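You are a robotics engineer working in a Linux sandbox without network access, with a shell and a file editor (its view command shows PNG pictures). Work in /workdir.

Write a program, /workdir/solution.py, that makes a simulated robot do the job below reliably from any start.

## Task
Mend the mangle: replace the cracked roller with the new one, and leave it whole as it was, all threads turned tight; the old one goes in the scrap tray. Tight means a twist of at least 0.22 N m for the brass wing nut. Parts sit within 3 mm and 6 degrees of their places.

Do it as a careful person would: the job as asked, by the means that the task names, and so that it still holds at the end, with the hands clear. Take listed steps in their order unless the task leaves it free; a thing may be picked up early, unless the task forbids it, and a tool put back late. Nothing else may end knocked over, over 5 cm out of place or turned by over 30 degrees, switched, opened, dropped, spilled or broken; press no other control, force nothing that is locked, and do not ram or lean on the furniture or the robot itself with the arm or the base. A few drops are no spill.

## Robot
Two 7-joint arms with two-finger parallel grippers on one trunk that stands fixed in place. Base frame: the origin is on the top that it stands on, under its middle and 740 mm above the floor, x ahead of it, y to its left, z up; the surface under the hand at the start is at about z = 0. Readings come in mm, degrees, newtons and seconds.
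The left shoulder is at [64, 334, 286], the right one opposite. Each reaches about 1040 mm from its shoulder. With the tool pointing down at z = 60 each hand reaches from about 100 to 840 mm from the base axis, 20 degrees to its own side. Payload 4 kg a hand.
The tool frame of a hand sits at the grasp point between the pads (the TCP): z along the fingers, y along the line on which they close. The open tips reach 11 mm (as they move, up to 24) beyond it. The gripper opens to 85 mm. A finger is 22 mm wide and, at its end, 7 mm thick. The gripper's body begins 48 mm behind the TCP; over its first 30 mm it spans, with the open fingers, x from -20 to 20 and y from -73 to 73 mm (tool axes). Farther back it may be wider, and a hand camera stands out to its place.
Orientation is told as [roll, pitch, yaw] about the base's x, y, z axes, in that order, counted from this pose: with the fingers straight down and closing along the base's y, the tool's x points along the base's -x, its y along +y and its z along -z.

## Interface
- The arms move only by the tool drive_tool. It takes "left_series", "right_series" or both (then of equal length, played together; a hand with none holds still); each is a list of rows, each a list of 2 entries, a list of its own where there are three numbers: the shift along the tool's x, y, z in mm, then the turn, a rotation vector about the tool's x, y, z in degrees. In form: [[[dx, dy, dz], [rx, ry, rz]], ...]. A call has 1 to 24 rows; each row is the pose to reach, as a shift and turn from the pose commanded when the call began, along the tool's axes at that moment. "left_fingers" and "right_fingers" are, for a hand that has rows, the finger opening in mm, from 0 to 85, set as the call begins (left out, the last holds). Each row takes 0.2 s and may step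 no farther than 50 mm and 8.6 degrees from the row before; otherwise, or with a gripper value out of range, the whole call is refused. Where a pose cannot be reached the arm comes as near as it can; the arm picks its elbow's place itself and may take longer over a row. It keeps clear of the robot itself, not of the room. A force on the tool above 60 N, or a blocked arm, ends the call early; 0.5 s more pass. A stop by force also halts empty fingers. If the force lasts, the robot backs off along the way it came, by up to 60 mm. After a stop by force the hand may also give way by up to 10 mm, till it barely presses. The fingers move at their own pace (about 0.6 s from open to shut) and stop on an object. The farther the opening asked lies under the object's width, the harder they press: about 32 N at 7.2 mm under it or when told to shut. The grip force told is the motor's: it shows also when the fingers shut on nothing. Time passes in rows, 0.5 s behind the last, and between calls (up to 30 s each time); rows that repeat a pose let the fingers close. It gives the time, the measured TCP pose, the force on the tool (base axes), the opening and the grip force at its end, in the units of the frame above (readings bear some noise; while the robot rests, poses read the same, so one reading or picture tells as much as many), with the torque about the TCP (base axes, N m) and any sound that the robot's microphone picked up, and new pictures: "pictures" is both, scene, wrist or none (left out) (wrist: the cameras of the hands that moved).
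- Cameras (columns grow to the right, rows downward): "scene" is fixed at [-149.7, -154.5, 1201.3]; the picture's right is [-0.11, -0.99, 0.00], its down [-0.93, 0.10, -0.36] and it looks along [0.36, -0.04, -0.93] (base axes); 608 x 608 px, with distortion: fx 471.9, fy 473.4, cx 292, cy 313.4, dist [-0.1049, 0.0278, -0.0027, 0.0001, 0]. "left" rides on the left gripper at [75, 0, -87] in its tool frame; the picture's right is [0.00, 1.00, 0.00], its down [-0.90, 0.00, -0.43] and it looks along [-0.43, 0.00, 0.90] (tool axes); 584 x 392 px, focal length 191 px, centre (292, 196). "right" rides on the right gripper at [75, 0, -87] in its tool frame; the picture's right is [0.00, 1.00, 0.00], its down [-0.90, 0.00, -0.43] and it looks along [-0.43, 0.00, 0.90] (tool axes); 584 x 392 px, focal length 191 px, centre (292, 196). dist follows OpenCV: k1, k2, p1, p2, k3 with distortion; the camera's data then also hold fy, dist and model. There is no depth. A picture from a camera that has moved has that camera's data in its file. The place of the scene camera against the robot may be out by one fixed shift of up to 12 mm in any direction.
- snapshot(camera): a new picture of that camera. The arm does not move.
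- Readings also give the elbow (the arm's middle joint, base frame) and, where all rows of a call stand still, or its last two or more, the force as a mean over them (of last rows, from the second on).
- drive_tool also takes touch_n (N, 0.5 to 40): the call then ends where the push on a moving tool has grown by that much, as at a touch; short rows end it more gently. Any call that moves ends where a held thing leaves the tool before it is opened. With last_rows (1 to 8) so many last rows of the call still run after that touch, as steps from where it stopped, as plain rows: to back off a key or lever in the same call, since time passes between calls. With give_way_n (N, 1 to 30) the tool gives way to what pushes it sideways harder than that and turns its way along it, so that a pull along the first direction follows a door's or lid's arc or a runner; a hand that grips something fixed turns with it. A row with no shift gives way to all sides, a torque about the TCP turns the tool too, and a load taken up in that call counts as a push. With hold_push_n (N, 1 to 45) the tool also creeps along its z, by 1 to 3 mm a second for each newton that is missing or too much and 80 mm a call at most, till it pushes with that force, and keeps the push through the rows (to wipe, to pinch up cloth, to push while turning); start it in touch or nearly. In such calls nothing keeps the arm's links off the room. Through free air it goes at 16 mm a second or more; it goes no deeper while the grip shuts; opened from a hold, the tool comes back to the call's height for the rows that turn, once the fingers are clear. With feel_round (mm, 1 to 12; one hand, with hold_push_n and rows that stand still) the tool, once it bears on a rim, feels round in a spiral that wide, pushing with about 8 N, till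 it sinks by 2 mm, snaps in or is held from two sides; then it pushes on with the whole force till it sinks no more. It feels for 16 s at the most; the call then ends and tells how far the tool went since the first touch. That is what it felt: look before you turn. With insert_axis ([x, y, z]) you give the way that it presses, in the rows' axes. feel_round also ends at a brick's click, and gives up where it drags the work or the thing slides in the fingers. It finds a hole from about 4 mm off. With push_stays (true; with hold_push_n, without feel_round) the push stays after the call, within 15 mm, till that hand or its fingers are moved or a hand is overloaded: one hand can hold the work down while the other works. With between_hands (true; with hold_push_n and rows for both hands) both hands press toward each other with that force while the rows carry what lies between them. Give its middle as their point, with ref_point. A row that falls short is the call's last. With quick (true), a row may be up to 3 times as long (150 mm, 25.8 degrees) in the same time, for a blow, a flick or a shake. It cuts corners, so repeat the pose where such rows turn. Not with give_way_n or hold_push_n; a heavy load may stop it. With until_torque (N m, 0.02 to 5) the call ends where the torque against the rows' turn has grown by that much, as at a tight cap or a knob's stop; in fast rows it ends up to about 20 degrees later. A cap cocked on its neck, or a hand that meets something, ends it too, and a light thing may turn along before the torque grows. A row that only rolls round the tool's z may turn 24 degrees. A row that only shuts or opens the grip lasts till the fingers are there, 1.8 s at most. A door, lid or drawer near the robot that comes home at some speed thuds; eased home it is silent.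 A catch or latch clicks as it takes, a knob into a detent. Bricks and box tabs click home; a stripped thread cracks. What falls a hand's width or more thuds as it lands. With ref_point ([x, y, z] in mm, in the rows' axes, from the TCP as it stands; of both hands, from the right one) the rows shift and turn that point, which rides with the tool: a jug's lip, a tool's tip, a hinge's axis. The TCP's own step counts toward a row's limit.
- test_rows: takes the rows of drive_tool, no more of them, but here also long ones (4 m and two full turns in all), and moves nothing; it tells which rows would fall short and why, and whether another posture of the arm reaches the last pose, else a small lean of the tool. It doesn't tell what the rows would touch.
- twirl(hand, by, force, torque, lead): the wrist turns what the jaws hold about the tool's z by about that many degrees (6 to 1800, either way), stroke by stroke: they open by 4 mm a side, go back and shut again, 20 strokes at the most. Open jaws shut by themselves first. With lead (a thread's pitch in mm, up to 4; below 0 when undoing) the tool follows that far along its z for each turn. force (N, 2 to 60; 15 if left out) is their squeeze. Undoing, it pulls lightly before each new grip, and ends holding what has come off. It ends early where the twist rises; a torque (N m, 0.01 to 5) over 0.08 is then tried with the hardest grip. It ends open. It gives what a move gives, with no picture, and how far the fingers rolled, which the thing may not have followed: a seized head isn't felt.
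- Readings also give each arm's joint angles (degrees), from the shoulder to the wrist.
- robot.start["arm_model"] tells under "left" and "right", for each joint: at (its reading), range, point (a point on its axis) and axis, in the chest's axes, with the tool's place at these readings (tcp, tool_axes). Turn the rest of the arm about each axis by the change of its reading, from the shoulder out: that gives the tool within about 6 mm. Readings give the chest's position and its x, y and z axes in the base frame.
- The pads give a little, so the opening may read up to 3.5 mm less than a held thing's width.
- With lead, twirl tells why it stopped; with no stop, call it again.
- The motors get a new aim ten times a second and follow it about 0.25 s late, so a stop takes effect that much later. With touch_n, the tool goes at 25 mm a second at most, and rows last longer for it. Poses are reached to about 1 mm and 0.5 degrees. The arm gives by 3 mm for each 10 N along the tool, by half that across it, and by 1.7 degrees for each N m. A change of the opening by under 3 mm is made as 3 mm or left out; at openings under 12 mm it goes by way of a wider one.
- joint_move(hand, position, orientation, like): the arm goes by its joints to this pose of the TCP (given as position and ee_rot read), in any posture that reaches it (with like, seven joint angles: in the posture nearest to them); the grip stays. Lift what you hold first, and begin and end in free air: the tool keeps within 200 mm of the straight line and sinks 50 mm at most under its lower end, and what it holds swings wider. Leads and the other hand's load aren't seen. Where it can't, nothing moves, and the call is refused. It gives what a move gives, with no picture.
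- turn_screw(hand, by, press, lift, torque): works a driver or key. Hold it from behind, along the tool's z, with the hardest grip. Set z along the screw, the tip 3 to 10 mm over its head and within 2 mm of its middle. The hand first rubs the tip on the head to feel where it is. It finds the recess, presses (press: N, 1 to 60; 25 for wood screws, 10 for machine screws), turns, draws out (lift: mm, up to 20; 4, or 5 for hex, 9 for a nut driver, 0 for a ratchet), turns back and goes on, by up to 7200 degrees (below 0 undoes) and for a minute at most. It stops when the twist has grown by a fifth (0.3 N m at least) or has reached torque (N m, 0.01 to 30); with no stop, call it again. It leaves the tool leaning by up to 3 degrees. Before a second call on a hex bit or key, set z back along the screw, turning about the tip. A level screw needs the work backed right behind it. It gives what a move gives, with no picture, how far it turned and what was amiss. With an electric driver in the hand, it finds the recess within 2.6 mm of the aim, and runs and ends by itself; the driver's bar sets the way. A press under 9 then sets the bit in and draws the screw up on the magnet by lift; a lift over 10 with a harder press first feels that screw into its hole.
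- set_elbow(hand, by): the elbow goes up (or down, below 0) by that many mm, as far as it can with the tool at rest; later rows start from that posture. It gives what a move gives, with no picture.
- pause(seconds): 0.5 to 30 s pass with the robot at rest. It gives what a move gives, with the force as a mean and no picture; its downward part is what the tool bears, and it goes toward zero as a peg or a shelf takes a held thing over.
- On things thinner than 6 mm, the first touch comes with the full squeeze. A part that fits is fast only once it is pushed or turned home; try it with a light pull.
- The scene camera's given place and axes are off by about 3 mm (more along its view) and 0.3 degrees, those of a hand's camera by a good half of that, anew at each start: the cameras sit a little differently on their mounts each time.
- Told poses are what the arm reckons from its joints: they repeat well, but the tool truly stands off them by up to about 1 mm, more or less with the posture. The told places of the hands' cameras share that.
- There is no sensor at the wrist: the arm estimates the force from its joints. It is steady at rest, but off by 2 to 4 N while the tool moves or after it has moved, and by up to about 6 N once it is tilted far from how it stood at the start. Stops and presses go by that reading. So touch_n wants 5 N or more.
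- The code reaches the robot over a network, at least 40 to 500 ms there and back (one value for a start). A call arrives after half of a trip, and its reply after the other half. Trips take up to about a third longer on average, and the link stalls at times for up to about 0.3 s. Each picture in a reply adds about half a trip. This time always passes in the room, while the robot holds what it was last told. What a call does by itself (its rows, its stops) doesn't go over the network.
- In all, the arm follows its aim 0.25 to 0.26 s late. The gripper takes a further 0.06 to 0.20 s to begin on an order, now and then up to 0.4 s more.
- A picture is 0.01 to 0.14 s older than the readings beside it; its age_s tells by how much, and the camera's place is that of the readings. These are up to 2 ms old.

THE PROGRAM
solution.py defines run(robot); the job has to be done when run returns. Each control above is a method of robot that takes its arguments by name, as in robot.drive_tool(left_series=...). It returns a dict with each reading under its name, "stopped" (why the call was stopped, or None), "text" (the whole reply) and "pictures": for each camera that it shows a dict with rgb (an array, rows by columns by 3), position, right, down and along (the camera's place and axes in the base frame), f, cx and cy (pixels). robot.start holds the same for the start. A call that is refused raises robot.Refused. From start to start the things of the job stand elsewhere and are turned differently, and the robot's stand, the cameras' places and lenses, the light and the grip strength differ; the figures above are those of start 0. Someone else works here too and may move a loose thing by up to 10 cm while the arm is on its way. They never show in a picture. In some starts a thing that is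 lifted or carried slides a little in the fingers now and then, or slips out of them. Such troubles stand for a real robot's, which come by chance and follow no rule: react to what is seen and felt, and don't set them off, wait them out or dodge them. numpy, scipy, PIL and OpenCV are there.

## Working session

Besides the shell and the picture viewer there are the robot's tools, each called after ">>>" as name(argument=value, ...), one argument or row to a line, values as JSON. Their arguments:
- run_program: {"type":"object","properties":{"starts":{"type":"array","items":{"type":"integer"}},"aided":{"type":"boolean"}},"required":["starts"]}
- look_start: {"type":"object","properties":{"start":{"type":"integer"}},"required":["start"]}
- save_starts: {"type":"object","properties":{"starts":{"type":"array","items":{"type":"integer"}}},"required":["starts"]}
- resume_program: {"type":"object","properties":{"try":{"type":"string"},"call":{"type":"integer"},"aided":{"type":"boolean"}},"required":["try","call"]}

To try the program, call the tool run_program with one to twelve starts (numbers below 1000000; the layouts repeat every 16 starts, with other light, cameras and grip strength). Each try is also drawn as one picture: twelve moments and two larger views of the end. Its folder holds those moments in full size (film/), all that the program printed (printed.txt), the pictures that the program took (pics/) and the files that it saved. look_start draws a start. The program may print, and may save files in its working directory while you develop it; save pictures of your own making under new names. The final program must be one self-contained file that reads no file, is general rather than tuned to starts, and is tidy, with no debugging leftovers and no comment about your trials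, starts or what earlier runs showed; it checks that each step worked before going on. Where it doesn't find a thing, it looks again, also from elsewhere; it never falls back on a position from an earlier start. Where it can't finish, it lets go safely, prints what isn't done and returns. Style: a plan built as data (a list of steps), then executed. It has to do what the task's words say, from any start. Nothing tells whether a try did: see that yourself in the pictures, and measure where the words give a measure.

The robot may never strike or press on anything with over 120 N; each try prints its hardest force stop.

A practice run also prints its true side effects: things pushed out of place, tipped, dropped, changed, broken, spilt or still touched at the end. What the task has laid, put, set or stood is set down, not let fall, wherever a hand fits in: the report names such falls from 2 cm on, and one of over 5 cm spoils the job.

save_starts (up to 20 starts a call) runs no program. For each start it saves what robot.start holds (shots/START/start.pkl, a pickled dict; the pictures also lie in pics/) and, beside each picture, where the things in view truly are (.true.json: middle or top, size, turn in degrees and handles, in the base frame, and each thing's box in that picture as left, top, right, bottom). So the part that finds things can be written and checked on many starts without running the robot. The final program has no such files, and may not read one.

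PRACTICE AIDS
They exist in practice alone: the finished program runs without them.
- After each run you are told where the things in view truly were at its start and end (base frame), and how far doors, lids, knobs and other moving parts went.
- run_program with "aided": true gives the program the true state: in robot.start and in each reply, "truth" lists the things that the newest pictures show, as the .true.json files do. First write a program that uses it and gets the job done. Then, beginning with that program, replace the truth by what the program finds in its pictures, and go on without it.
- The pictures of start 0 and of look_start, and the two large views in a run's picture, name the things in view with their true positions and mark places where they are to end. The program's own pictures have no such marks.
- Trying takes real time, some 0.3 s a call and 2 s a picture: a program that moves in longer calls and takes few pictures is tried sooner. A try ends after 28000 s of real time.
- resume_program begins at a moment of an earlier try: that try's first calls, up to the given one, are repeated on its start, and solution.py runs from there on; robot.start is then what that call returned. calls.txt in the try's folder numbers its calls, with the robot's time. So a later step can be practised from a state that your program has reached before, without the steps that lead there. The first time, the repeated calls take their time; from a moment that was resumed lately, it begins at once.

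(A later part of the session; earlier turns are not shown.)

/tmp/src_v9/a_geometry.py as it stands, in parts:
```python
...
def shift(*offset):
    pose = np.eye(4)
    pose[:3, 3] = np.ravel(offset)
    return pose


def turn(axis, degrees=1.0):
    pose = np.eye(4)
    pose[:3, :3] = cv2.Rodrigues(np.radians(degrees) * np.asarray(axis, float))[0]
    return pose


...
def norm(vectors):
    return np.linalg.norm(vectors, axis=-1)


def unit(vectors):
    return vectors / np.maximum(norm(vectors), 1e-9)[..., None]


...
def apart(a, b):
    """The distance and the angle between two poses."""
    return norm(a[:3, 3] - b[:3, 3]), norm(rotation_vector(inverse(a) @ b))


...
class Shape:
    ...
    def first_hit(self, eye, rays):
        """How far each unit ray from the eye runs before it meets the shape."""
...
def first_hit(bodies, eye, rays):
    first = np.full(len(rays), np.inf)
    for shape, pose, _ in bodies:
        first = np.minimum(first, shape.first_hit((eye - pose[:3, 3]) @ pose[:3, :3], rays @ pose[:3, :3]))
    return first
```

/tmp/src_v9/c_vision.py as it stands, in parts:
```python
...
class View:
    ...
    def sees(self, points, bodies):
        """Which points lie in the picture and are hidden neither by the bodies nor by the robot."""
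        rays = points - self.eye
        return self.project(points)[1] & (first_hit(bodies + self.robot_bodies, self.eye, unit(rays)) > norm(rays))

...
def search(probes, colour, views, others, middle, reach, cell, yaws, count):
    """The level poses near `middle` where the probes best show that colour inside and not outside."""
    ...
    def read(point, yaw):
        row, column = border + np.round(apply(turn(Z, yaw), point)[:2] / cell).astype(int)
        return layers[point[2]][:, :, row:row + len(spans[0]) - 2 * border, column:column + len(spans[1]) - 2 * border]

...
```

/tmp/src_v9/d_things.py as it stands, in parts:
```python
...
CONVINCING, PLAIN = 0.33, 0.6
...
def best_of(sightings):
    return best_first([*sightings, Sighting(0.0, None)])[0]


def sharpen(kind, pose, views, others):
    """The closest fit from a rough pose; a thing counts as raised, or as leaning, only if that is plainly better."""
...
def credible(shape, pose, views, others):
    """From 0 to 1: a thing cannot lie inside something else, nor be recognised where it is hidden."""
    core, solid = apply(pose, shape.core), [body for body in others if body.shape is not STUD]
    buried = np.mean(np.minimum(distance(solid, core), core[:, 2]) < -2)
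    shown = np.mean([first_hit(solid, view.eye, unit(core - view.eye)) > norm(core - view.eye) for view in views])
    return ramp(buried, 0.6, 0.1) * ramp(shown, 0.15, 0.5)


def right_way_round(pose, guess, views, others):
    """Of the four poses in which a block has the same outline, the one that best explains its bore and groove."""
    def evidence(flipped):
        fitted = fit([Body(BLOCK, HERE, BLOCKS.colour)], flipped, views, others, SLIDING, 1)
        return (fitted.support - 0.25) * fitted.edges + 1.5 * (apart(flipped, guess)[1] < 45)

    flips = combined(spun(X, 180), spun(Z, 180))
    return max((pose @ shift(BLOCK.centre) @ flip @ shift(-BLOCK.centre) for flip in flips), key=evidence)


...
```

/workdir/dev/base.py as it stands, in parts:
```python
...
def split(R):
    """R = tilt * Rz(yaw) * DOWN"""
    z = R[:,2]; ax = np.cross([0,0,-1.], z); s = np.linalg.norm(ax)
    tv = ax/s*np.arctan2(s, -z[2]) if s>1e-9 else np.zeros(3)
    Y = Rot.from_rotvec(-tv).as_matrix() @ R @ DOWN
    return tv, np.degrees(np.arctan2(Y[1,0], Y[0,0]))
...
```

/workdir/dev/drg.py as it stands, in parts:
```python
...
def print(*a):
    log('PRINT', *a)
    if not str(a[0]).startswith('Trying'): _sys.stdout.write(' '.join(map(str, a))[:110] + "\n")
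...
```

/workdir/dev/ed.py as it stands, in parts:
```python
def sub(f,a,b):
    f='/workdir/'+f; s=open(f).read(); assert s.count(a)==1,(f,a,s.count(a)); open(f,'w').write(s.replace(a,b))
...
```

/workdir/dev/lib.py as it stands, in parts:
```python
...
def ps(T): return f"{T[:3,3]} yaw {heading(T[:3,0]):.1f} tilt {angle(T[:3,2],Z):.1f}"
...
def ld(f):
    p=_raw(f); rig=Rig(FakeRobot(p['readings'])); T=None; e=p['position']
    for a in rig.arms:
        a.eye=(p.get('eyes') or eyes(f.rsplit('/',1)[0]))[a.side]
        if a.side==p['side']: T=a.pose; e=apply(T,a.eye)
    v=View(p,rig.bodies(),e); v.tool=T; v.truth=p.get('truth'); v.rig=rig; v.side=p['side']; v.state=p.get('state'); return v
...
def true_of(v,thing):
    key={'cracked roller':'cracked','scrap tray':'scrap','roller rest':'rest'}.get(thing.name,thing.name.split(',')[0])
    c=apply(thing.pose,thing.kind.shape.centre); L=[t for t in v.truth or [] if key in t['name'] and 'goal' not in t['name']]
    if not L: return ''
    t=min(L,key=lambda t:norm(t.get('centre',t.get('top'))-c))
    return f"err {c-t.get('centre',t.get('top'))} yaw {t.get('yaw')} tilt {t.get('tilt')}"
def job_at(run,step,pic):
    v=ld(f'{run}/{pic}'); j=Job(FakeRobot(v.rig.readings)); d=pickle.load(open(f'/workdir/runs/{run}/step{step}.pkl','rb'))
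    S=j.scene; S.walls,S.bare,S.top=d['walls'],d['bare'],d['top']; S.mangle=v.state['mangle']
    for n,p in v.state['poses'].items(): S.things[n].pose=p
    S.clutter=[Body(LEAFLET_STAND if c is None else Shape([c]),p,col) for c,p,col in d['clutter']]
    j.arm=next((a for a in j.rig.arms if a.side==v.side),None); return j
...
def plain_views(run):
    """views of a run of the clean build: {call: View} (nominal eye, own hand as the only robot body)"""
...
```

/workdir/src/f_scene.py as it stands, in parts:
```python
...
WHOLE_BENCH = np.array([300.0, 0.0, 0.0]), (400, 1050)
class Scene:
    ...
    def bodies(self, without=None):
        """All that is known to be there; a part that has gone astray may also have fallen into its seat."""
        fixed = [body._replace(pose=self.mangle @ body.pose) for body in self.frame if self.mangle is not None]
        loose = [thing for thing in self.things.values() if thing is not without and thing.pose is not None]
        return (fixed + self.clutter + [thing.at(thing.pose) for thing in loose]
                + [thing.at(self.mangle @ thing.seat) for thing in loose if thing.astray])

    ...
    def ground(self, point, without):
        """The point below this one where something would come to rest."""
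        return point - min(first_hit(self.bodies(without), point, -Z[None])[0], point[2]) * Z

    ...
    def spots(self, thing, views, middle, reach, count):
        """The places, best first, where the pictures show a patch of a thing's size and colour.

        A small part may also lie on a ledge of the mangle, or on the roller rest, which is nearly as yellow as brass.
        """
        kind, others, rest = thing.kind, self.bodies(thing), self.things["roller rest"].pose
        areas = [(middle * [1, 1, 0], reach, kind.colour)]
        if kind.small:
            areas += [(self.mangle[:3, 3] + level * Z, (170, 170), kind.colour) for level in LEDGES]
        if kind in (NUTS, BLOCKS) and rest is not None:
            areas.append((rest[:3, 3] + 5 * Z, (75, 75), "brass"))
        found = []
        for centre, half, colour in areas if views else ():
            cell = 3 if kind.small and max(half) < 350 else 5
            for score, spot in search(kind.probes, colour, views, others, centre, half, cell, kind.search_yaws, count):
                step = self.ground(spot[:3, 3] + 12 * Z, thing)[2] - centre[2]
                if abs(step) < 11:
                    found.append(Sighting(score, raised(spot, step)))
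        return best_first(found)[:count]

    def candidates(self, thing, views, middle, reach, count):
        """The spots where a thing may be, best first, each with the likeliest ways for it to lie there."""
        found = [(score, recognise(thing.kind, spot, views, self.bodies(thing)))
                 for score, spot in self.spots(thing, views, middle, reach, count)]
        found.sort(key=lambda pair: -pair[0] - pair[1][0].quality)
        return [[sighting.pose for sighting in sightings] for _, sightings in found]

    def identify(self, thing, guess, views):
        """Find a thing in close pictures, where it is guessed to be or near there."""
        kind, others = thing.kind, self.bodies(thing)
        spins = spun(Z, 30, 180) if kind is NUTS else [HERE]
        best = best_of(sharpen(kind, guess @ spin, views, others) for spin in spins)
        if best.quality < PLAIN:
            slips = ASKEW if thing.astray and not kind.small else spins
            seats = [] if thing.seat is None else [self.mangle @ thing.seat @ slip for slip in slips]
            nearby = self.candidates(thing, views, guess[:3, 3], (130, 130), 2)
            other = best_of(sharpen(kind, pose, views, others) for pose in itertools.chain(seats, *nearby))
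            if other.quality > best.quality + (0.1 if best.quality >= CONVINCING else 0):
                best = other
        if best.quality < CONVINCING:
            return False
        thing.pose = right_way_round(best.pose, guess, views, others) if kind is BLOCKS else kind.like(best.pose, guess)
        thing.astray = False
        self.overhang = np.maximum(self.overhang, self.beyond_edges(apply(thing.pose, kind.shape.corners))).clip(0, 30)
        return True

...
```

```bash
cd /workdir; cat > /tmp/tr2.py <<'EOF'
exec(open('/workdir/dev/lib.py').read())
V=plain_views('039_start67'); print([(n,*v.eye.round().astype(int).tolist()) for n,v in V.items() if 494<n<932 and v.eye[1]<-520])
j=job_at('034_start51',19,'v090'); S=j.scene; t=S.things['scrap tray']; r=S.things['cracked roller']; r.pose=shift(185,-658,26.5)
for th in S.things.values():
    if th.seat is not None and th is not r: th.pose=S.mangle@th.seat
for ids,area in (((938,941,944,947),(np.array([300,-770,0.]),(300,300))),((951,952,960,963,966,971,974,977),WHOLE_BENCH)):
    W=[V[i] for i in ids]
    print([(round(float(s),2),ps(p)) for s,p in S.spots(t,W,*area,3)]); print([ps(p[0]) for p in S.candidates(t,W,*area,3)])
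cv2.imwrite('/tmp/o.png',cv2.resize(np.hstack([V[932].rgb,V[941].rgb]),None,fx=.7,fy=.7,interpolation=cv2.INTER_AREA)[...,::-1])
EOF
python /tmp/tr2.py
```

```text
[(555, 421, -577, 179), (558, 438, -652, 180), (567, 445, -617, 180), (570, 373, -647, 180), (574, 506, -605, 180), (577, 433, -636, 180), (708, 338, -835, 214), (711, 200, -865, 215), (742, 444, -544, 174)]
[]
[]
[]
[]
```

```bash
cd /workdir; cat > /tmp/ed8.py <<'EOF'
exec(open('/workdir/dev/ed.py').read())
sub('src/d_things.py','''    shown = np.mean([first_hit(solid, view.eye, unit(core - view.eye)) > norm(core - view.eye) for view in views])
''','''    shown = np.mean([view.sees(core, solid) for view in views])
''')
sub('src/d_things.py','''def right_way_round(''','''def end_to_end(kind, sighting, views, others):
    """The sides of a long thing fit wherever it is put along them, so try which place also fits its ends."""
    starts = (sighting.pose @ shift(along, 0, 0) for along in (14, -14, 28, -28, 42, -42))
    other = best_of(sharpen(kind, start, views, others) for start in starts)
    return other if other.quality > sighting.quality and apart(other.pose, sighting.pose)[0] > 4 else sighting


def right_way_round(''')
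sub('src/f_scene.py','''        if best.quality < CONVINCING:
            return False
        thing.pose =''','''        if best.quality < CONVINCING:
            return False
        if not kind.small:
            best = end_to_end(kind, best, views, others)
        thing.pose =''')
sub('src/f_scene.py','''                step = self.ground(spot[:3, 3] + 12 * Z, thing)[2] - centre[2]
''','''                step = self.ground(spot[:3, 3] + 12 * Z, thing)[2] - centre[2] if kind.grips else 0
''')
EOF
python /tmp/ed8.py; cat > dev/reid.py <<'EOF'
"""python dev/reid.py GLOB: replays the accepted sightings of logged runs through credible and end_to_end."""
exec(open('/workdir/dev/lib.py').read())
n=0; lows=[]; t0=time.time(); m_=0
for d in sorted(glob.glob('/workdir/runs/'+sys.argv[1])):
    run=os.path.basename(d); pics=[]
    for l in open(d+'/log.txt'):
        if m:=re.search(r'PIC (v\d+)',l): pics.append(m[1])
        if m:=re.match(r'STEP (\d+)',l): step=int(m[1])
        if m:=re.match(r'ID (.*) True q(\S+) max(\S+)',l):
            nxt=f'v{int(pics[-1][1:])+1:03d}'
            if not os.path.exists(f'{d}/{nxt}.pkl'): continue
            p=re.search(r'\[(.*?)\] yaw (\S+) tilt (\S+)',l); j=job_at(run,step,pics[-1]); S=j.scene; t=S.things[m[1]]
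            if float(p[3])>1: continue
            T=shift(*map(float,p[1].split()))@turn(Z,float(p[2])); V=[ld(f'{run}/{a}') for a in pics[-2:]]; O=S.bodies(t); n+=1
            c=credible(t.kind.shape,T,V,O)
            if c<0.95: lows.append((run[-2:],pics[-1],m[1][:9],round(float(c),2),m[3]))
            if not t.kind.small:
                a=sharpen(t.kind,T,V,O); b=end_to_end(t.kind,a,V,O); m_+=1
                if b is not a: t.pose=b.pose; print(run,pics[-1],m[1],round(a.quality,2),round(b.quality,2),(b.pose-a.pose)[:3,3],true_of(V[-1],t)[:30])
print(n,m_,round(time.time()-t0),'s; low credibility:',len(lows),lows[:14])
EOF
(timeout 560 python dev/reid.py '034_start4[0-7]' > /tmp/a.txt 2>&1 &  timeout 560 python dev/reid.py '038_*' > /tmp/b.txt 2>&1; wait); tail -12 /tmp/a.txt /tmp/b.txt 2>/dev/null || (tail -n 12 /tmp/a.txt; tail -n 12 /tmp/b.txt)
```

```text
294 103 74 s; low credibility: 0 []
204 74 52 s; low credibility: 2 [('27', 'v073', 'pressure ', 0.64, '0.75'), ('t8', 'v046', 'scrap tra', 0.64, '0.42')]
```

```bash
cd /workdir; ls; ls dev src; wc -l src/*.py solution.py; ls -d runs/* 2>/dev/null | tail -15; ls | head -50
```

```text
dev
pics
runs
shots
solution.py
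src
start0
dev:
a.png
b.png
base.py
brk.py
build.py
drg.py
drops.py
e1.py
e2.py
e3.py
e4.py
e5.py
e6.py
e7.py
ed.py
elb.py
ev.sh
flips.py
fuzz.py
hook.py
lib.py
lint.py
m.png
mkres.py
mock.py
mont.py
nutsum.sh
p0.png
p1.png
p7.png
p8.png
q.py
reid.py
rep.py
res.py
scenes0.png
scenes1.png
scenes2.png
scenes3.png
spy.py
stress.py
t_ba.py
t_edge.py
t_fit.py
t_fit2.py
t_hand.py
t_hold.py
t_id.py
t_leaf.py
t_mask.py
t_nut.py
t_plan.py
t_q.py
t_scene.py
t_search.py
tail.sh
truths.py
tune.py
wind.py
x1.py
x2.py

src:
a_geometry.py
b_models.py
c_vision.py
d_things.py
e_arm.py
f_scene.py
g_grips.py
h_job.py
   215 src/a_geometry.py
    78 src/b_models.py
   229 src/c_vision.py
   166 src/d_things.py
   249 src/e_arm.py
   204 src/f_scene.py
   344 src/g_grips.py
   412 src/h_job.py
  1888 solution.py
  3785 total
runs/038_start34
runs/038_start43
runs/038_start8
runs/039_start64
runs/039_start65
runs/039_start66
runs/039_start67
runs/039_start68
runs/039_start69
runs/039_start70
runs/039_start71
runs/039_start72
runs/039_start73
runs/039_start74
runs/039_start75
dev
pics
runs
shots
solution.py
src
start0
```

```bash
cd /workdir; cat dev/lib.py; cat dev/build.py
```

```text
import glob,pickle,sys,os,time
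os.environ['OMP_NUM_THREADS']='1'; os.environ['OPENBLAS_NUM_THREADS']='1'
sys.path.insert(0,'/workdir/dev')
for _f in sorted(glob.glob('/workdir/src/*.py')): exec(compile(open(_f).read(),_f,'exec'))
from mont import mont
np.set_printoptions(precision=2,suppress=True,linewidth=200)
def lv(f,err=None):
    p=pickle.load(open(f if f.startswith('/') else '/workdir/runs/'+f+'.pkl','rb'))
    rb=[];T=None
    if 'tcp' in p:
        T=shift(p['tcp']); T[:3,:3]=p['R']; rb=[Body(hand(round(p['w'])),T)]
    v=View(p,rb,p['position']); v.eye=v.eye+(0.0 if err is None else T[:3,:3]@err); v.tool=T; v.w=p.get('w'); v.truth=p.get('truth'); return v
def overlay(v,bodies,others=(),s=3,crop=None,robot=True,g=0.8):
    im=cv2.resize((255*(v.rgb/255.)**g).astype(np.uint8),None,fx=s,fy=s,interpolation=cv2.INTER_CUBIC)
    rb=v.robot_bodies
    if not robot: v.robot_bodies=[]
    _,px,_,out=visible_edges(v,list(bodies),list(others)); v.robot_bodies=rb
    for p,o in zip(px,out): cv2.circle(im,tuple(int(round(a*16)) for a in (p+0.5)*s-0.5),18,(255,0,255) if o else (0,255,255),-1,cv2.LINE_AA,4)
    if isinstance(crop,int):
        c=np.clip(np.round((px.min(0)+px.max(0))/2 if len(px) else v.middle).astype(int),crop,np.array(v.rgb.shape[1::-1])-crop); crop=(c[0]-crop,c[1]-crop,c[0]+crop,c[1]+crop)
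    if crop: im=im[int(crop[1]*s):int(crop[3]*s),int(crop[0]*s):int(crop[2]*s)]
    return im
def ps(T): return f"{T[:3,3]} yaw {heading(T[:3,0]):.1f} tilt {angle(T[:3,2],Z):.1f}"
class FakeRobot:
    def __init__(s,rd): s.start=rd
_EYES={}
def _raw(f):
    p=pickle.load(open(f if f.startswith('/') else '/workdir/runs/'+f+'.pkl','rb')); p['rgb']=cv2.imdecode(p['rgb'],1); return p
def eyes(run):
    if run not in _EYES:
        _EYES[run]={}
        for i in (1,2):
            p=_raw(f'{run}/v00{i}'); rig=Rig(FakeRobot(p['readings'])); rig.picture=lambda c:p
            a=[a for a in rig.arms if a.side==p['side']][0]; a.fingers=lambda o:0; a.find_eye(); _EYES[run][a.side]=a.eye
    return _EYES[run]
def ld(f):
    p=_raw(f); rig=Rig(FakeRobot(p['readings'])); T=None; e=p['position']
    for a in rig.arms:
        a.eye=(p.get('eyes') or eyes(f.rsplit('/',1)[0]))[a.side]
        if a.side==p['side']: T=a.pose; e=apply(T,a.eye)
    v=View(p,rig.bodies(),e); v.tool=T; v.truth=p.get('truth'); v.rig=rig; v.side=p['side']; v.state=p.get('state'); return v
def scene_of(v):
    S=Scene(v.rig.trunk); S.mangle=v.state['mangle']
    for n,p in v.state['poses'].items(): S.things[n].pose=p
    return S
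def true_of(v,thing):
    key={'cracked roller':'cracked','scrap tray':'scrap','roller rest':'rest'}.get(thing.name,thing.name.split(',')[0])
    c=apply(thing.pose,thing.kind.shape.centre); L=[t for t in v.truth or [] if key in t['name'] and 'goal' not in t['name']]
    if not L: return ''
    t=min(L,key=lambda t:norm(t.get('centre',t.get('top'))-c))
    return f"err {c-t.get('centre',t.get('top'))} yaw {t.get('yaw')} tilt {t.get('tilt')}"
def job_at(run,step,pic):
    v=ld(f'{run}/{pic}'); j=Job(FakeRobot(v.rig.readings)); d=pickle.load(open(f'/workdir/runs/{run}/step{step}.pkl','rb'))
    S=j.scene; S.walls,S.bare,S.top=d['walls'],d['bare'],d['top']; S.mangle=v.state['mangle']
    for n,p in v.state['poses'].items(): S.things[n].pose=p
    S.clutter=[Body(LEAFLET_STAND if c is None else Shape([c]),p,col) for c,p,col in d['clutter']]
    j.arm=next((a for a in j.rig.arms if a.side==v.side),None); return j
def plot(j,extra=(),out=None,k=0.7):
    S=j.scene; im=np.full((int(800*k),int(1700*k),3),255,np.uint8)
    f=lambda p:np.column_stack([(850-p[:,1])*k,(650-p[:,0])*k]).round().astype(np.int32)
    for m,c in ((S.top,(230,230,230)),(S.bare,(200,230,200))):
        for q in f(S.cells[m]): cv2.rectangle(im,tuple(map(int,q-4)),tuple(map(int,q+4)),c,-1)
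    for B,c in ((S.bodies()+j.rig.trunk,(0,0,0)),(extra,(255,0,0))):
        for b in B:
            for h in b.shape.hulls: cv2.polylines(im,[cv2.convexHull(f(apply(b.pose,h.points)))],True,c,1)
    if out: cv2.imwrite(out,im[...,::-1])
    return im
import re
def last_pic(run, call):
    L=[(int(a),b) for a,b in re.findall(r'#(\d+) PIC (v\d+)',open(f'/workdir/runs/{run}/log.txt').read()) if int(a)<=call]; return L[-1][1]
def parked(j,run,step):
    d=pickle.load(open(f'/workdir/runs/{run}/step{step}.pkl','rb'))
    for a,Pp in zip(j.rig.arms,d['parked']): a.parked=[b._replace(pose=p) for b,p in zip(a.parked,Pp)]
def pics_after(run,word='DROP'):
    s=open(f'/workdir/runs/{run}/log.txt').read(); return re.findall(r'PIC (v\d+)',s[s.rindex(word):])
def nearest_pics(run,P,n=3):
    L=[]
    for p in pics_after(run):
        v=ld(f'{run}/{p}')
        if v.sees(np.array([P],float),[])[0]: L.append((norm(v.eye-P),p,v))
    return sorted(L,key=lambda a:a[0])[:n]
def crop_at(v,P,half=50,s=3):
    c=v.project(np.array([P],float))[0][0]; return cv2.resize(cv2.getRectSubPix(v.rgb,(2*half,2*half),tuple(map(float,c))),None,fx=s,fy=s,interpolation=cv2.INTER_CUBIC)
import json
def plain_views(run):
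    """views of a run of the clean build: {call: View} (nominal eye, own hand as the only robot body)"""
    V={}
    for f in glob.glob(f'/workdir/runs/{run}/pics/*.png'):
        n,side=os.path.basename(f)[:-4].split('_'); p=json.load(open(f[:-4]+'.json'))
        if side=='scene' or int(n)==0: continue
        p['rgb']=cv2.imread(f)[...,::-1].copy(); A=np.array([p['right'],p['down'],p['along']])
        T=np.eye(4); T[:3,:3]=Rotation.from_matrix(A.T@np.array([[0,1,0],[-.903,0,-.43],[-.43,0,.903]])).as_matrix(); T[:3,3]=p['position']-T[:3,:3]@CAMERA_IN_TOOL
        v=View(p,[Body(hand(45),T)],p['position']); v.tool=T; v.side=side; V[int(n)]=v
    return dict(sorted(V.items()))
import glob,sys
s=''.join(open(f).read() for f in sorted(glob.glob('/workdir/src/*.py'))).rstrip()+'\n'
for f in sys.argv[1:]: s+='\n\n'+open('/workdir/dev/'+f+'.py').read()
compile(s,'solution.py','exec'); open('/workdir/solution.py','w').write(s); print(s.count('\n'),'lines')
```

```bash
cd /workdir; cat src/a_geometry.py src/b_models.py src/c_vision.py | head -c 29000
```

```text
"""Mend the mangle: take it apart, exchange the cracked roller and build it up again.

Every part is a small solid model. Its pose is found by fitting the model's edges to the hand
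cameras' pictures, and each grip is chosen by testing the hand's model against everything known.
Lengths are in mm, angles in degrees, and poses are 4 x 4 matrices in the base frame.
"""
import contextlib
import functools
import itertools
from collections import namedtuple
from dataclasses import dataclass, field, replace

import cv2
import numpy as np
from scipy import ndimage
from scipy.spatial import ConvexHull
from scipy.spatial.transform import Rotation

cv2.setNumThreads(1)

# ---------------------------------------------------------------- poses

X, Y, Z = np.eye(3)
HERE = np.eye(4)


def shift(*offset):
    pose = np.eye(4)
    pose[:3, 3] = np.ravel(offset)
    return pose


def turn(axis, degrees=1.0):
    pose = np.eye(4)
    pose[:3, :3] = cv2.Rodrigues(np.radians(degrees) * np.asarray(axis, float))[0]
    return pose


def turned_in_place(pose, rotation):
    return shift(pose[:3, 3]) @ rotation @ shift(-pose[:3, 3]) @ pose


def from_axes(y_axis, z_axis, origin):
    pose = shift(origin)
    pose[:3, :3] = np.column_stack([np.cross(y_axis, z_axis), y_axis, z_axis])
    return pose


def inverse(pose):
    return np.linalg.inv(pose)


def apply(pose, points):
    return np.asarray(points) @ pose[:3, :3].T + pose[:3, 3]


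def norm(vectors):
    return np.linalg.norm(vectors, axis=-1)


def unit(vectors):
    return vectors / np.maximum(norm(vectors), 1e-9)[..., None]


def angle(a, b):
    return np.degrees(np.arccos(np.clip(unit(a) @ unit(b), -1, 1)))


def swing(a, b):
    """The rotation vector of the shortest turn from one direction to another."""
    axis = np.cross(a, b)
    if norm(axis) < 1e-6:
        axis = np.cross(a, X if abs(a[0]) < 0.9 else Y)
    return unit(axis) * angle(a, b)


def heading(vector):
    return np.degrees(np.arctan2(vector[1], vector[0]))


def wrap(degrees):
    return (degrees + 180) % 360 - 180


def rotation_vector(pose):
    return Rotation.from_matrix(pose[:3, :3]).as_rotvec(degrees=True)


def apart(a, b):
    """The distance and the angle between two poses."""
    return norm(a[:3, 3] - b[:3, 3]), norm(rotation_vector(inverse(a) @ b))


def ramp(values, zero, one):
    return np.clip((values - zero) / (one - zero), 0, 1)


def grid(*ranges):
    return np.stack(np.meshgrid(*ranges, indexing="ij"), -1)


# ---------------------------------------------------------------- solid models

def box(xs, ys, zs):
    return np.array(list(itertools.product(xs, ys, zs)), float)


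def circle(centre, axis, radius, sides):
    spokes = np.linspace(0, 2 * np.pi, sides, endpoint=False)
    flat = radius * np.column_stack([np.cos(spokes), np.sin(spokes), 0 * spokes])
    return apply(shift(centre) @ turn(swing(Z, np.asarray(axis, float))), flat)


def rod(start, end, radius, sides=24):
    axis = np.subtract(end, start)
    return np.vstack([circle(start, axis, radius, sides), circle(end, axis, radius, sides)])


def rim(centre, normal, radius):
    """The mouth of a hole, as a line drawn on a face."""
    points = circle(centre, normal, radius * 1.01, 20)
    return np.vstack([points, points[:1]]), normal


class Shape:
    """A union of convex solids, each given by its corners, with lines drawn on its faces."""

    def __init__(self, solids, lines=(), spacing=8.0):
        self.hulls = [ConvexHull(corners) for corners in solids]
        self.lines, self.spacing = lines, spacing
        self.corners = np.vstack(solids)
        self.core = np.vstack([share * solid + (1 - share) * solid.mean(0)
                               for solid in solids for share in (0.55, 0.75)])
        self.planes = [np.unique(hull.equations.round(5) + 0.0, axis=0) for hull in self.hulls]
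        self.lows = np.array([corners.min(0) for corners in solids])
        self.highs = np.array([corners.max(0) for corners in solids])
        self.centre = (self.corners.min(0) + self.corners.max(0)) / 2
        self.radius = norm(self.corners - self.centre).max()

    def edges(self):
        """Points on the edges: place, direction, and the normals of the two faces that meet there."""
        pieces = [(a, b, normal, normal) for line, normal in self.lines for a, b in zip(line, line[1:])]
        for hull in self.hulls:
            for face, neighbours in enumerate(hull.neighbors):
                for opposite, other in enumerate(neighbours):
                    normals = hull.equations[[face, other], :3]
                    if other > face and normals[0] @ normals[1] < 0.9999:
                        pieces.append((*hull.points[np.delete(hull.simplices[face], opposite)], *normals))
        samples = []
        for a, b, first, second in pieces:
            along = np.subtract(b, a, dtype=float)
            count = max(1, round(norm(along) / self.spacing))
            samples += [(a + along * (i + 0.5) / count, unit(along), first, second) for i in range(count)]
        samples = np.array(samples)
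        outside = samples[:, 0] + 0.3 * unit(samples[:, 2] + samples[:, 3])
        return samples[self.distance(outside) > 0].transpose(1, 0, 2)

    def skin(self):
        """Points spread over the whole surface, the corners among them."""
        spread = []
        for hull in self.hulls:
            for a, b, c in hull.points[hull.simplices]:
                steps = np.linspace(0, 1, int(max(norm(b - a), norm(c - a)) / self.spacing) + 2)
                weights = grid(steps, steps).reshape(-1, 2)
                spread.append(a + weights[weights.sum(1) < 1.001] @ [b - a, c - a])
        spread = np.vstack(spread)
        _, thinned = np.unique(np.floor(spread / self.spacing), axis=0, return_index=True)
        return np.vstack([self.corners, spread[thinned]])

    def distance(self, points, far=30.0):
        """How far points lie outside the shape (negative inside), counted up to `far`."""
        least = np.full(len(points), far)
        for planes, low, high in zip(self.planes, self.lows, self.highs):
            near = np.flatnonzero(((points > low - far) & (points < high + far)).all(1))
            if len(near):
                least[near] = np.minimum(least[near], (points[near] @ planes[:, :3].T + planes[:, 3]).max(1))
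        return least

    def first_hit(self, eye, rays):
        """How far each unit ray from the eye runs before it meets the shape."""
        first = np.full(len(rays), np.inf)
        middles = (self.lows + self.highs) / 2 - eye
        beyond = norm(middles) ** 2 - norm(self.highs - self.lows) ** 2 / 4
        aimed = (rays @ middles.T > np.sqrt(np.maximum(beyond, 0))) | (beyond < 0)
        for solid in np.flatnonzero(aimed.any(0)):
            which, planes = np.flatnonzero(aimed[:, solid]), self.planes[solid]
            slope = rays[which] @ planes[:, :3].T + 1e-12
            run = -(planes[:, :3] @ eye + planes[:, 3]) / slope
            enter, leave = np.where(slope < 0, run, 0).max(1), np.where(slope > 0, run, np.inf).min(1)
            first[which] = np.minimum(first[which], np.where(enter < leave, enter, np.inf))
        return first


Body = namedtuple("Body", "shape pose colour", defaults=[None])


def distance(bodies, points, far=30.0):
    least = np.full(len(points), far)
    middle = points.mean(0)
    spread = norm(points - middle).max() + far
    for shape, pose, _ in bodies:
        if norm(apply(pose, shape.centre) - middle) < spread + shape.radius:
            least = np.minimum(least, shape.distance(apply(inverse(pose), points), far))
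    return least


def first_hit(bodies, eye, rays):
    first = np.full(len(rays), np.inf)
    for shape, pose, _ in bodies:
        first = np.minimum(first, shape.first_hit((eye - pose[:3, 3]) @ pose[:3, :3], rays @ pose[:3, :3]))
    return first


# ---------------------------------------------------------------- the robot's body

FINGERS_DOWN = np.diag([-1.0, 1.0, -1.0, 1.0])
CAMERA_IN_TOOL = np.array([75.0, 0.0, -87.4])
UPPER_ARM, FOREARM, WRIST_TO_TCP = 421.0, 314.0, 309.0
PAD_LENGTH = 37.5

OPEN_PADS = Shape([side * np.vstack([box([10.9], (43.7, 49.1), (-26, 11)), box([-10.9], (42.6, 49.1), (-26, 11))])
                   for side in ([1, 1, 1], [1, -1, 1])], spacing=1.5)
ARM_BASE = Shape([rod((0, 0, 0), (0, 0, 235), 48, 12), rod((0, 0, 235), (0, 0, 335), 66, 12)])
ARM_ROOM = Shape([rod((0, 0, 0), (0, 0, 520), 50, 12)])
HAND_ROOM = Shape([rod((0, 0, 70), (0, 0, -380), 130, 12)])
ARM_LINKS = [Shape([rod((0, 0, -45), (0, 0, length + 45), 58, 8)]) for length in (UPPER_ARM, FOREARM)]
MAST = Shape([rod((0, 0, 0), (0, 0, 75), 48, 12), box((-130, 65), (-34, 34), (70, 130)),
              rod((-25, 0, 128), (-171, 0, 727), 32, 8), rod((-171, 0, 727), (-171, 0, 900), 34, 8),
              box((-200, -75), (-70, 70), (800, 950))])


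def fingertip(opening):
    """How far the fingertips reach beyond the TCP."""
    return np.interp(opening, [0, 16, 32, 45, 60, 72, 85], [24.1, 24.1, 23.1, 21.5, 18.6, 15.3, 10.7])


@functools.cache
def hand(opening):
    """The gripper with its camera and the wrist, in the tool frame."""
    tip, gap = fingertip(opening), opening / 2
    knee, knee_z = np.interp(opening, [0, 56], [63, 69]), np.interp(opening, [0, 85], [-64, -88])
    solids = [np.vstack([box((-19, 19), (-30, 30), [-48]), box((-36, 36), (-36, 36), (-80, -135))]),
              rod((0, 0, -135), (0, 0, -265), 46, 12), rod((0, 0, -265), (0, 0, -WRIST_TO_TCP - 45), 60, 12),
              box((40, 82), (-46, 46), (-175, -140)), box((62, 100), (-16, 16), (-125, -95))]
    for side in ([1, 1, 1], [1, -1, 1]):
        joint = box((-14, 14), (gap + 2, gap + 32), [tip - 50])
        solids += [side * box((-11, 11), (gap, gap + 7), (tip - PAD_LENGTH, tip)),
                   side * box((-8, 8), (gap + 7, gap + 13), (tip - 40, tip - 8)),
                   side * np.vstack([joint, box((-13, 13), (gap + 2, gap + 15), [tip - 37])]),
                   side * np.vstack([joint, box((-19, 19), (8, knee), (knee_z - 7, knee_z))])]
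    return Shape(solids, spacing=9.0)


# ---------------------------------------------------------------- the mangle

STUD_X, STUD_TOP = 141.0, 206.0
ROLLER_Z, BLOCK_Z, SPRING_Z, BAR_Z, NUT_Z = 125.5, 126.0, 163.0, 186.0, 194.0
THREAD_START, PITCH = 201.6, 1.25
BOSS_WIDTH, WING_SPAN = 15, 40

FRAME = Shape([box((-165, 165), (-60, 60), (0, 6)), box((105, 155), (-30, 30), (6, 126)),
               box((-155, -105), (-30, 30), (6, 126))], spacing=5.0)
CROSS_BEAM = Shape([box((-105, 105), (-19, 19), (6, 40))])
LOWER_ROLLER = Shape([rod((-99, 0, 80), (99, 0, 80), 22.5, 36)], spacing=5.0)
CRANK = Shape([rod((-155, 0, 80), (-180, 0, 80), 22, 12), box((-182, -165), (-12, 12), (12, 80)),
               rod((-180, 0, 25), (-246, 0, 25), 13, 12)])
STUD = Shape([np.vstack([rod((0, 0, BLOCK_Z), (0, 0, STUD_TOP - 2), 4), circle((0, 0, STUD_TOP), Z, 3, 24)])],
             spacing=3.0)

WING = [(7.5, 1.5), (12, 3), (19, 9.5), (20.3, 15), (18.7, 19.3), (16, 21), (11.6, 19), (7, 11)]
NUT = Shape([rod((0, 0, 0), (0, 0, 11), 8)]
            + [np.array([(side * x, y, z) for x, z in WING for y in (-1.9, 1.9)]) for side in (1, -1)],
            [rim((0, 0, 11), Z, 4.2), rim((0, 0, 0), -Z, 4.2)], spacing=2.0)
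SPRING = Shape([rod((0, 0, -15), (0, 0, 15), 10.5)],
               [rim((0, 0, 15), Z, 5), rim((0, 0, -15), -Z, 5)], spacing=2.5)
BLOCK = Shape([box((-35, 13.6), (-16, 16), (0, 22))],
              [rim((0, 0, 22), Z, 5.5), rim((0, 0, 0), -Z, 5.5),
               ([(-35, -8, 0), (-35, -8, 7), (-35, 8, 7), (-35, 8, 0)], -X),
               ([(-35, -8, 0), (-14, -8, 0), (-14, 8, 0), (-35, 8, 0)], -Z)], spacing=3.0)
BAR = Shape([box((-160, 160), (-17, 17), (-8, 8))],
            [rim((x, 0, 8 * up), up * Z, 5) for x in (STUD_X, -STUD_X) for up in (1, -1)], spacing=4.0)
ROLLER = Shape([rod((-99, 0, 0), (99, 0, 0), 22.5, 36), rod((-124, 0, 0), (124, 0, 0), 5.7)], spacing=4.0)
TRAY = Shape([box((-150, 150), (-50, 50), (0, 4))]
             + [box((-150, 150), (side * 47, side * 50), (0, 28)) for side in (1, -1)]
             + [box((side * 147, side * 150), (-50, 50), (0, 28)) for side in (1, -1)])
ROLLER_REST = Shape([box((-75, 75), (-70, 70), (0, 5))])
PAGE = shift(0, 0, 6) @ turn(X, 60) @ shift(0, 148.5, 0)
LEAFLET = Shape([apply(PAGE, box((-210, 210), (-148.5, 148.5), (-2, 0)))], spacing=12.0)
LEAFLET_STAND = Shape([np.vstack([apply(PAGE, box((-218, 218), (-156, 156), [8])), box((-218, 218), [200], (0, 10))])])


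# ---------------------------------------------------------------- pictures

class View:
    """One picture, its camera, and the parts of the robot that may hide things in it."""

    def __init__(self, picture, robot_bodies, eye):
        self.rgb = np.asarray(picture["rgb"], np.uint8)
        self.axes = np.array([picture["right"], picture["down"], picture["along"]], float)
        self.eye = np.asarray(eye, float)
        self.focal = np.array([picture["f"], picture.get("fy") or picture["f"]], float)
        self.middle = np.array([picture["cx"], picture["cy"]], float) - 0.5
        self.distortion = picture.get("dist")
        self.robot_bodies = robot_bodies
        self.masks = {}

    def project(self, points):
        """The pixels of points, and which of them lie in the picture."""
        local = (points - self.eye) @ self.axes.T
        flat = local[..., :2] / np.maximum(local[..., 2:], 1.0)
        inside = local[..., 2] > 10
        if self.distortion is not None:
            k1, k2, p1, p2, k3 = self.distortion
            r2 = (flat ** 2).sum(-1, keepdims=True)
            inside &= r2[..., 0] < 1.3
            flat = (flat * (1 + r2 * (k1 + r2 * (k2 + r2 * k3))) + [p2, p1] * (r2 + 2 * flat ** 2)
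                    + [p1, p2] * (2 * flat.prod(-1, keepdims=True)))
        pixels = flat * self.focal + self.middle
        size = np.array(self.rgb.shape[1::-1])
        return pixels, inside & ((pixels > 2) & (pixels < size - 3)).all(-1)

    def sees(self, points, bodies):
        """Which points lie in the picture and are hidden neither by the bodies nor by the robot."""
        rays = points - self.eye
        return self.project(points)[1] & (first_hit(bodies + self.robot_bodies, self.eye, unit(rays)) > norm(rays))

    def smooth(self):
        return cv2.GaussianBlur(self.rgb.astype(np.float32), (0, 0), 0.6)

    def tones(self):
        """The logarithm of the colours, counted from the grey of the bench."""
        tones = np.log(self.smooth + 14)
        greys = tones[:len(tones) * 2 // 3:4, ::4].reshape(-1, 3)
        greys = greys[np.argsort(np.ptp(greys, axis=1) + 3 * (greys[:, 1] < 4.1))[:len(greys) // 2]]
        paler = greys[np.ptp(greys, axis=1) < np.ptp(greys[0]) + 0.35]
        return tones - np.median(paler, axis=0)

    def mask(self, colour):
        """For each pixel, how much it looks like that colour: 0 is not at all, 1 is plainly."""
        if colour not in self.masks:
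            self.masks[colour] = COLOURS[colour](*cv2.split(self.tones)).astype(np.float32)
        return self.masks[colour]

    def shows(self, colour, points):
        return sample(self.mask(colour), self.project(points)[0])

    def glares(self, points):
        return sample(self.smooth, self.project(points)[0])[:, 1] > 250


def plain(tone):
    return ramp(cv2.morphologyEx(cv2.blur(tone, (3, 3)), cv2.MORPH_GRADIENT, np.ones((5, 5), np.uint8)), 0.22, 0.14)


def printed(tone):
    """Where pale paper bears many fine dark marks."""
    paper = cv2.morphologyEx(tone, cv2.MORPH_CLOSE, np.ones((11, 11), np.uint8))
    ink = ramp(paper - tone, 0.08, 0.2) * ramp(paper, -0.05, 0.1)
    return ramp(cv2.blur(ink, (21, 21)), 0.06, 0.22)


COLOURS = {
    "yellow": lambda r, g, b: ramp(g - b, 0.15, 0.4) * ramp(r - g, -0.1, 0.02) * ramp(r - g, 0.75, 0.6),
    "brass": lambda r, g, b: ramp(2 * g - r - b, 0.2, 1.0) * ramp(r - g, -0.1, 0.02),
    "green": lambda r, g, b: ramp(g - r, 0.12, 0.35) * ramp(g - b, 0.0, 0.15),
    "red": lambda r, g, b: ramp(r - g, 0.35, 0.6) * ramp((g - b) - 0.3 * (r - g), 0.12, 0.02),
    "black": lambda r, g, b: ramp(np.maximum(r, g), -0.3, -0.7) * ramp(g - r, 0.3, 0.15) * ramp(r - b, 0.45, 0.25),
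    "white": lambda r, g, b: 2.5 * np.maximum((r + g + b) / 3 + 0.2, 0) * ramp(abs(r - b), 0.35, 0.22),
    "printed": lambda r, g, b: printed(b),
    "gaudy": lambda r, g, b: ramp(abs(r - g) + abs(g - b), 0.25, 0.4),
    "bench": lambda r, g, b: ramp(abs(r - g) + abs(g - b), 0.25, 0.15) * ramp(abs(r + 0.2), 0.8, 0.65) * plain(g),
}


def sample(image, pixels):
    flat = pixels.reshape(-1, 1, 2).astype(np.float32)
    values = [cv2.remap(image, flat[i:i + 30000], None, cv2.INTER_LINEAR, borderMode=cv2.BORDER_REPLICATE)
              for i in range(0, len(flat), 30000)]
    return np.concatenate(values or [[]]).reshape(pixels.shape[:-1] + image.shape[2:])


# ---------------------------------------------------------------- fitting a model to pictures

Fit = namedtuple("Fit", "pose support edges")
ACROSS, UNTURNED, SLIDING, LEVEL, FREE = [0, 1], [0, 1, 2], [0, 1, 5], [0, 1, 2, 5], [0, 1, 2, 3, 4, 5]
BETWEEN_PADS = [0, 2, 4]


def visible_edges(view, bodies, others):
    """The bodies' edge points in sight: place, pixel, outward direction there, and whether on the outline."""
    found = []
    for shape, pose, _ in bodies:
        points, along, first, second = shape.edges @ pose[:3, :3].T
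        points = points + pose[:3, 3]
        to_eye = unit(view.eye - points)
        facing = np.array([(first * to_eye).sum(1), (second * to_eye).sum(1)])
        bend = (first * second).sum(1)
        outline = (facing.min(0) <= 0) & (facing.max(0) > 0)
        crease = (facing.min(0) > 0.12) & ((bend < 0.75) | (bend > 0.9999))
        found.append(np.column_stack([points, along, unit(first + second), outline])[outline | crease])
    found = np.vstack(found)
    found = found[view.sees(found[:, :3] + 0.4 * found[:, 6:9], bodies + others)]
    points, along, outward = found[:, :3], found[:, 3:6], found[:, 6:9]
    pixels, ahead, outside = view.project(np.stack([points, points + along, points + outward]))[0]
    normals = unit((ahead - pixels)[:, ::-1] * [1, -1])
    normals *= np.where(((outside - pixels) * normals).sum(1) < 0, -1, 1)[:, None]
    return points, pixels, normals, found[:, 9] > 0


def contrast(change):
    """The size of a change of colour, in which hue counts for more than brightness."""
    brightness = change.mean(-1)
    return np.hypot(brightness, 1.5 * norm(change - brightness[..., None]))


def edge_peaks(view, pixels, normals, outline, colour, reach):
    """The four clearest edges on the line across each model edge: their offsets and strengths."""
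    steps = np.arange(-reach - 2, reach + 2.01, 0.5)
    line = pixels[:, None] + steps[:, None] * normals[:, None]
    colours, tones = sample(view.smooth, line), sample(view.tones, line)
    slope = contrast(colours[:, 4:-2] - colours[:, 2:-4])
    before, here, after = slope[:, :-2], slope[:, 1:-1], slope[:, 2:]
    offsets = steps[4:-4] + 0.25 * (after - before) / np.maximum(2 * here - before - after, 1e-6)
    jump = contrast(tones[:, 6:-2] - tones[:, 2:-6]) ** 2
    strength = np.where((here > before) & (here >= after), jump / (jump + 0.15 ** 2), 0)
    if colour:
        mask = sample(view.mask(colour), line)
        strength *= np.where(outline[:, None], 0.6 + 0.4 * np.clip(3 * (mask[:, :-8] - mask[:, 8:]), -1, 1), 0.8)
    best = np.argsort(-strength, axis=1)[:, :4]
    return np.take_along_axis(offsets, best, 1).clip(-99, 99), np.take_along_axis(strength, best, 1)


def fit(bodies, pose, views, others, free, doubt, axes=HERE):
    """Move bodies, given in the frame `pose`, till their edges lie on those in the pictures.

    `free` lists which of the three shifts and three turns along `axes` may change, and `doubt` is
    about how many mm the pose may be out. Support is the share of the edges that were found.
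    """
    size = max(norm(apply(body.pose, body.shape.centre)) + body.shape.radius for body in bodies)
    colour = bodies[0].colour if len(bodies) == 1 else None
    basis = np.kron(np.diag([1, 1.5 / size]), axes[:3, :3])[:, free]
    moved = np.zeros(len(free))
    for blur in (doubt, doubt / 2, doubt / 5, 0):
        placed = [Body(body.shape, pose @ body.pose) for body in bodies]
        rows = []
        for view in views:
            points, pixels, normals, outline = visible_edges(view, placed, others)
            if len(points) < 8:
                continue
            pull = ((view.project(points + np.eye(3)[:, None] * 0.1)[0] - pixels) * normals).sum(2).T / 0.1
            width = np.clip(0.7 * blur * norm(pull), 0.7, 14)
            peaks = edge_peaks(view, pixels, normals, outline, colour, np.ceil(2 * width.max() + 1))
            slopes = np.hstack([pull, np.cross(points - pose[:3, 3], pull)])
            rows.append((slopes @ basis, width, *peaks))
        if not rows:
            return Fit(pose, 0.0, 0)
        slopes, width, offsets, strength = map(np.concatenate, zip(*rows))
        step = np.zeros(len(free))
        for narrowing in (1, 1, 0.8, 0.65, 0.5, 0.5):
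            spread = np.maximum(width * narrowing, 0.7)[:, None]
            match = strength * np.exp(-0.5 * ((offsets - (slopes @ step)[:, None]) / spread) ** 2)
            weights = match * strength / (match.sum(1, keepdims=True) + 0.3) / spread ** 2
            caution = 3 / doubt ** 2
            step = np.linalg.solve(slopes.T * weights.sum(1) @ slopes + caution * np.eye(len(free)),
                                   slopes.T @ (weights * offsets).sum(1) - caution * moved)
        moved += step
        motion = basis @ step
        pose = shift(motion[:3]) @ turned_in_place(pose, turn(np.degrees(motion[3:])))
    return Fit(pose, match.max(1).sum() / (len(match) + 10), len(match) + 10)


# ---------------------------------------------------------------- searching pictures

def outline_probes(half_length, half_width, margin, height):
    """Pairs of points round a rectangle: one that lies inside a thing's outline, and one outside it."""
    pairs = []
    for u, v in itertools.product(np.linspace(-1, 1, 3 + half_length // 35), (-1, 0, 1)):
        if v or abs(u) == 1:
            inside = np.array([u * half_length, v * half_width, height])
            pairs.append([inside, inside + margin * np.array([int(u), v, 0])])
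    return np.array(pairs)


def search(probes, colour, views, others, middle, reach, cell, yaws, count):
    """The level poses near `middle` where the probes best show that colour inside and not outside."""
    border = int(norm(probes[..., :2]).max() / cell) + 1
    spans = [np.arange(-int(half / cell) - border, int(half / cell) + border + 1) * cell for half in reach]
    plane = grid(*spans, [0.0])[:, :, 0] + middle
    alike = [body for body in others if body.colour == colour]
    layers = {}
    for height in np.unique(probes[..., 2]):
        points, layer = (plane + height * Z).reshape(-1, 3), []
        for view in views:
            weight = np.zeros(len(points))
            shown = np.flatnonzero(view.project(points)[1])
            rays = points[shown] - view.eye
            counts = view.sees(points[shown], others) & np.isinf(first_hit(alike, view.eye, unit(rays)))
            weight[shown] = counts * np.minimum(2 * view.focal[0] / norm(rays), 1.5) * unit(rays)[:, 2] ** 2
            layer.append([view.shows(colour, points), weight])
        layers[height] = np.array(layer, np.float32).transpose(1, 0, 2).reshape(2, len(views), *plane.shape[:2])

    def read(point, yaw):
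        row, column = border + np.round(apply(turn(Z, yaw), point)[:2] / cell).astype(int)
        return layers[point[2]][:, :, row:row + len(spans[0]) - 2 * border, column:column + len(spans[1]) - 2 * border]

    scores = []
    for yaw in yaws:
        agreed, asked = 0.0, 0.15 * len(probes)
        for inside, outside in probes:
            (inner, inner_weight), (outer, outer_weight) = read(inside, yaw), read(outside, yaw)
            weight = np.minimum(inner_weight, outer_weight)
            agreed, asked = agreed + (weight * ramp(inner - outer, 0.1, 0.45)).sum(0), asked + weight.sum(0)
        scores.append(cv2.GaussianBlur(agreed / asked, (0, 0), 0.8))
    best, best_yaw = np.max(scores, 0), np.argmax(scores, 0)
    peaks = sorted(zip(*np.nonzero((best == ndimage.maximum_filter(best, 7)) & (best > 0.2))), key=lambda at: -best[at])
    return [(best[at], shift(plane[border:, border:][at]) @ turn(Z, yaws[best_yaw[at]])) for at in peaks[:count]]
```

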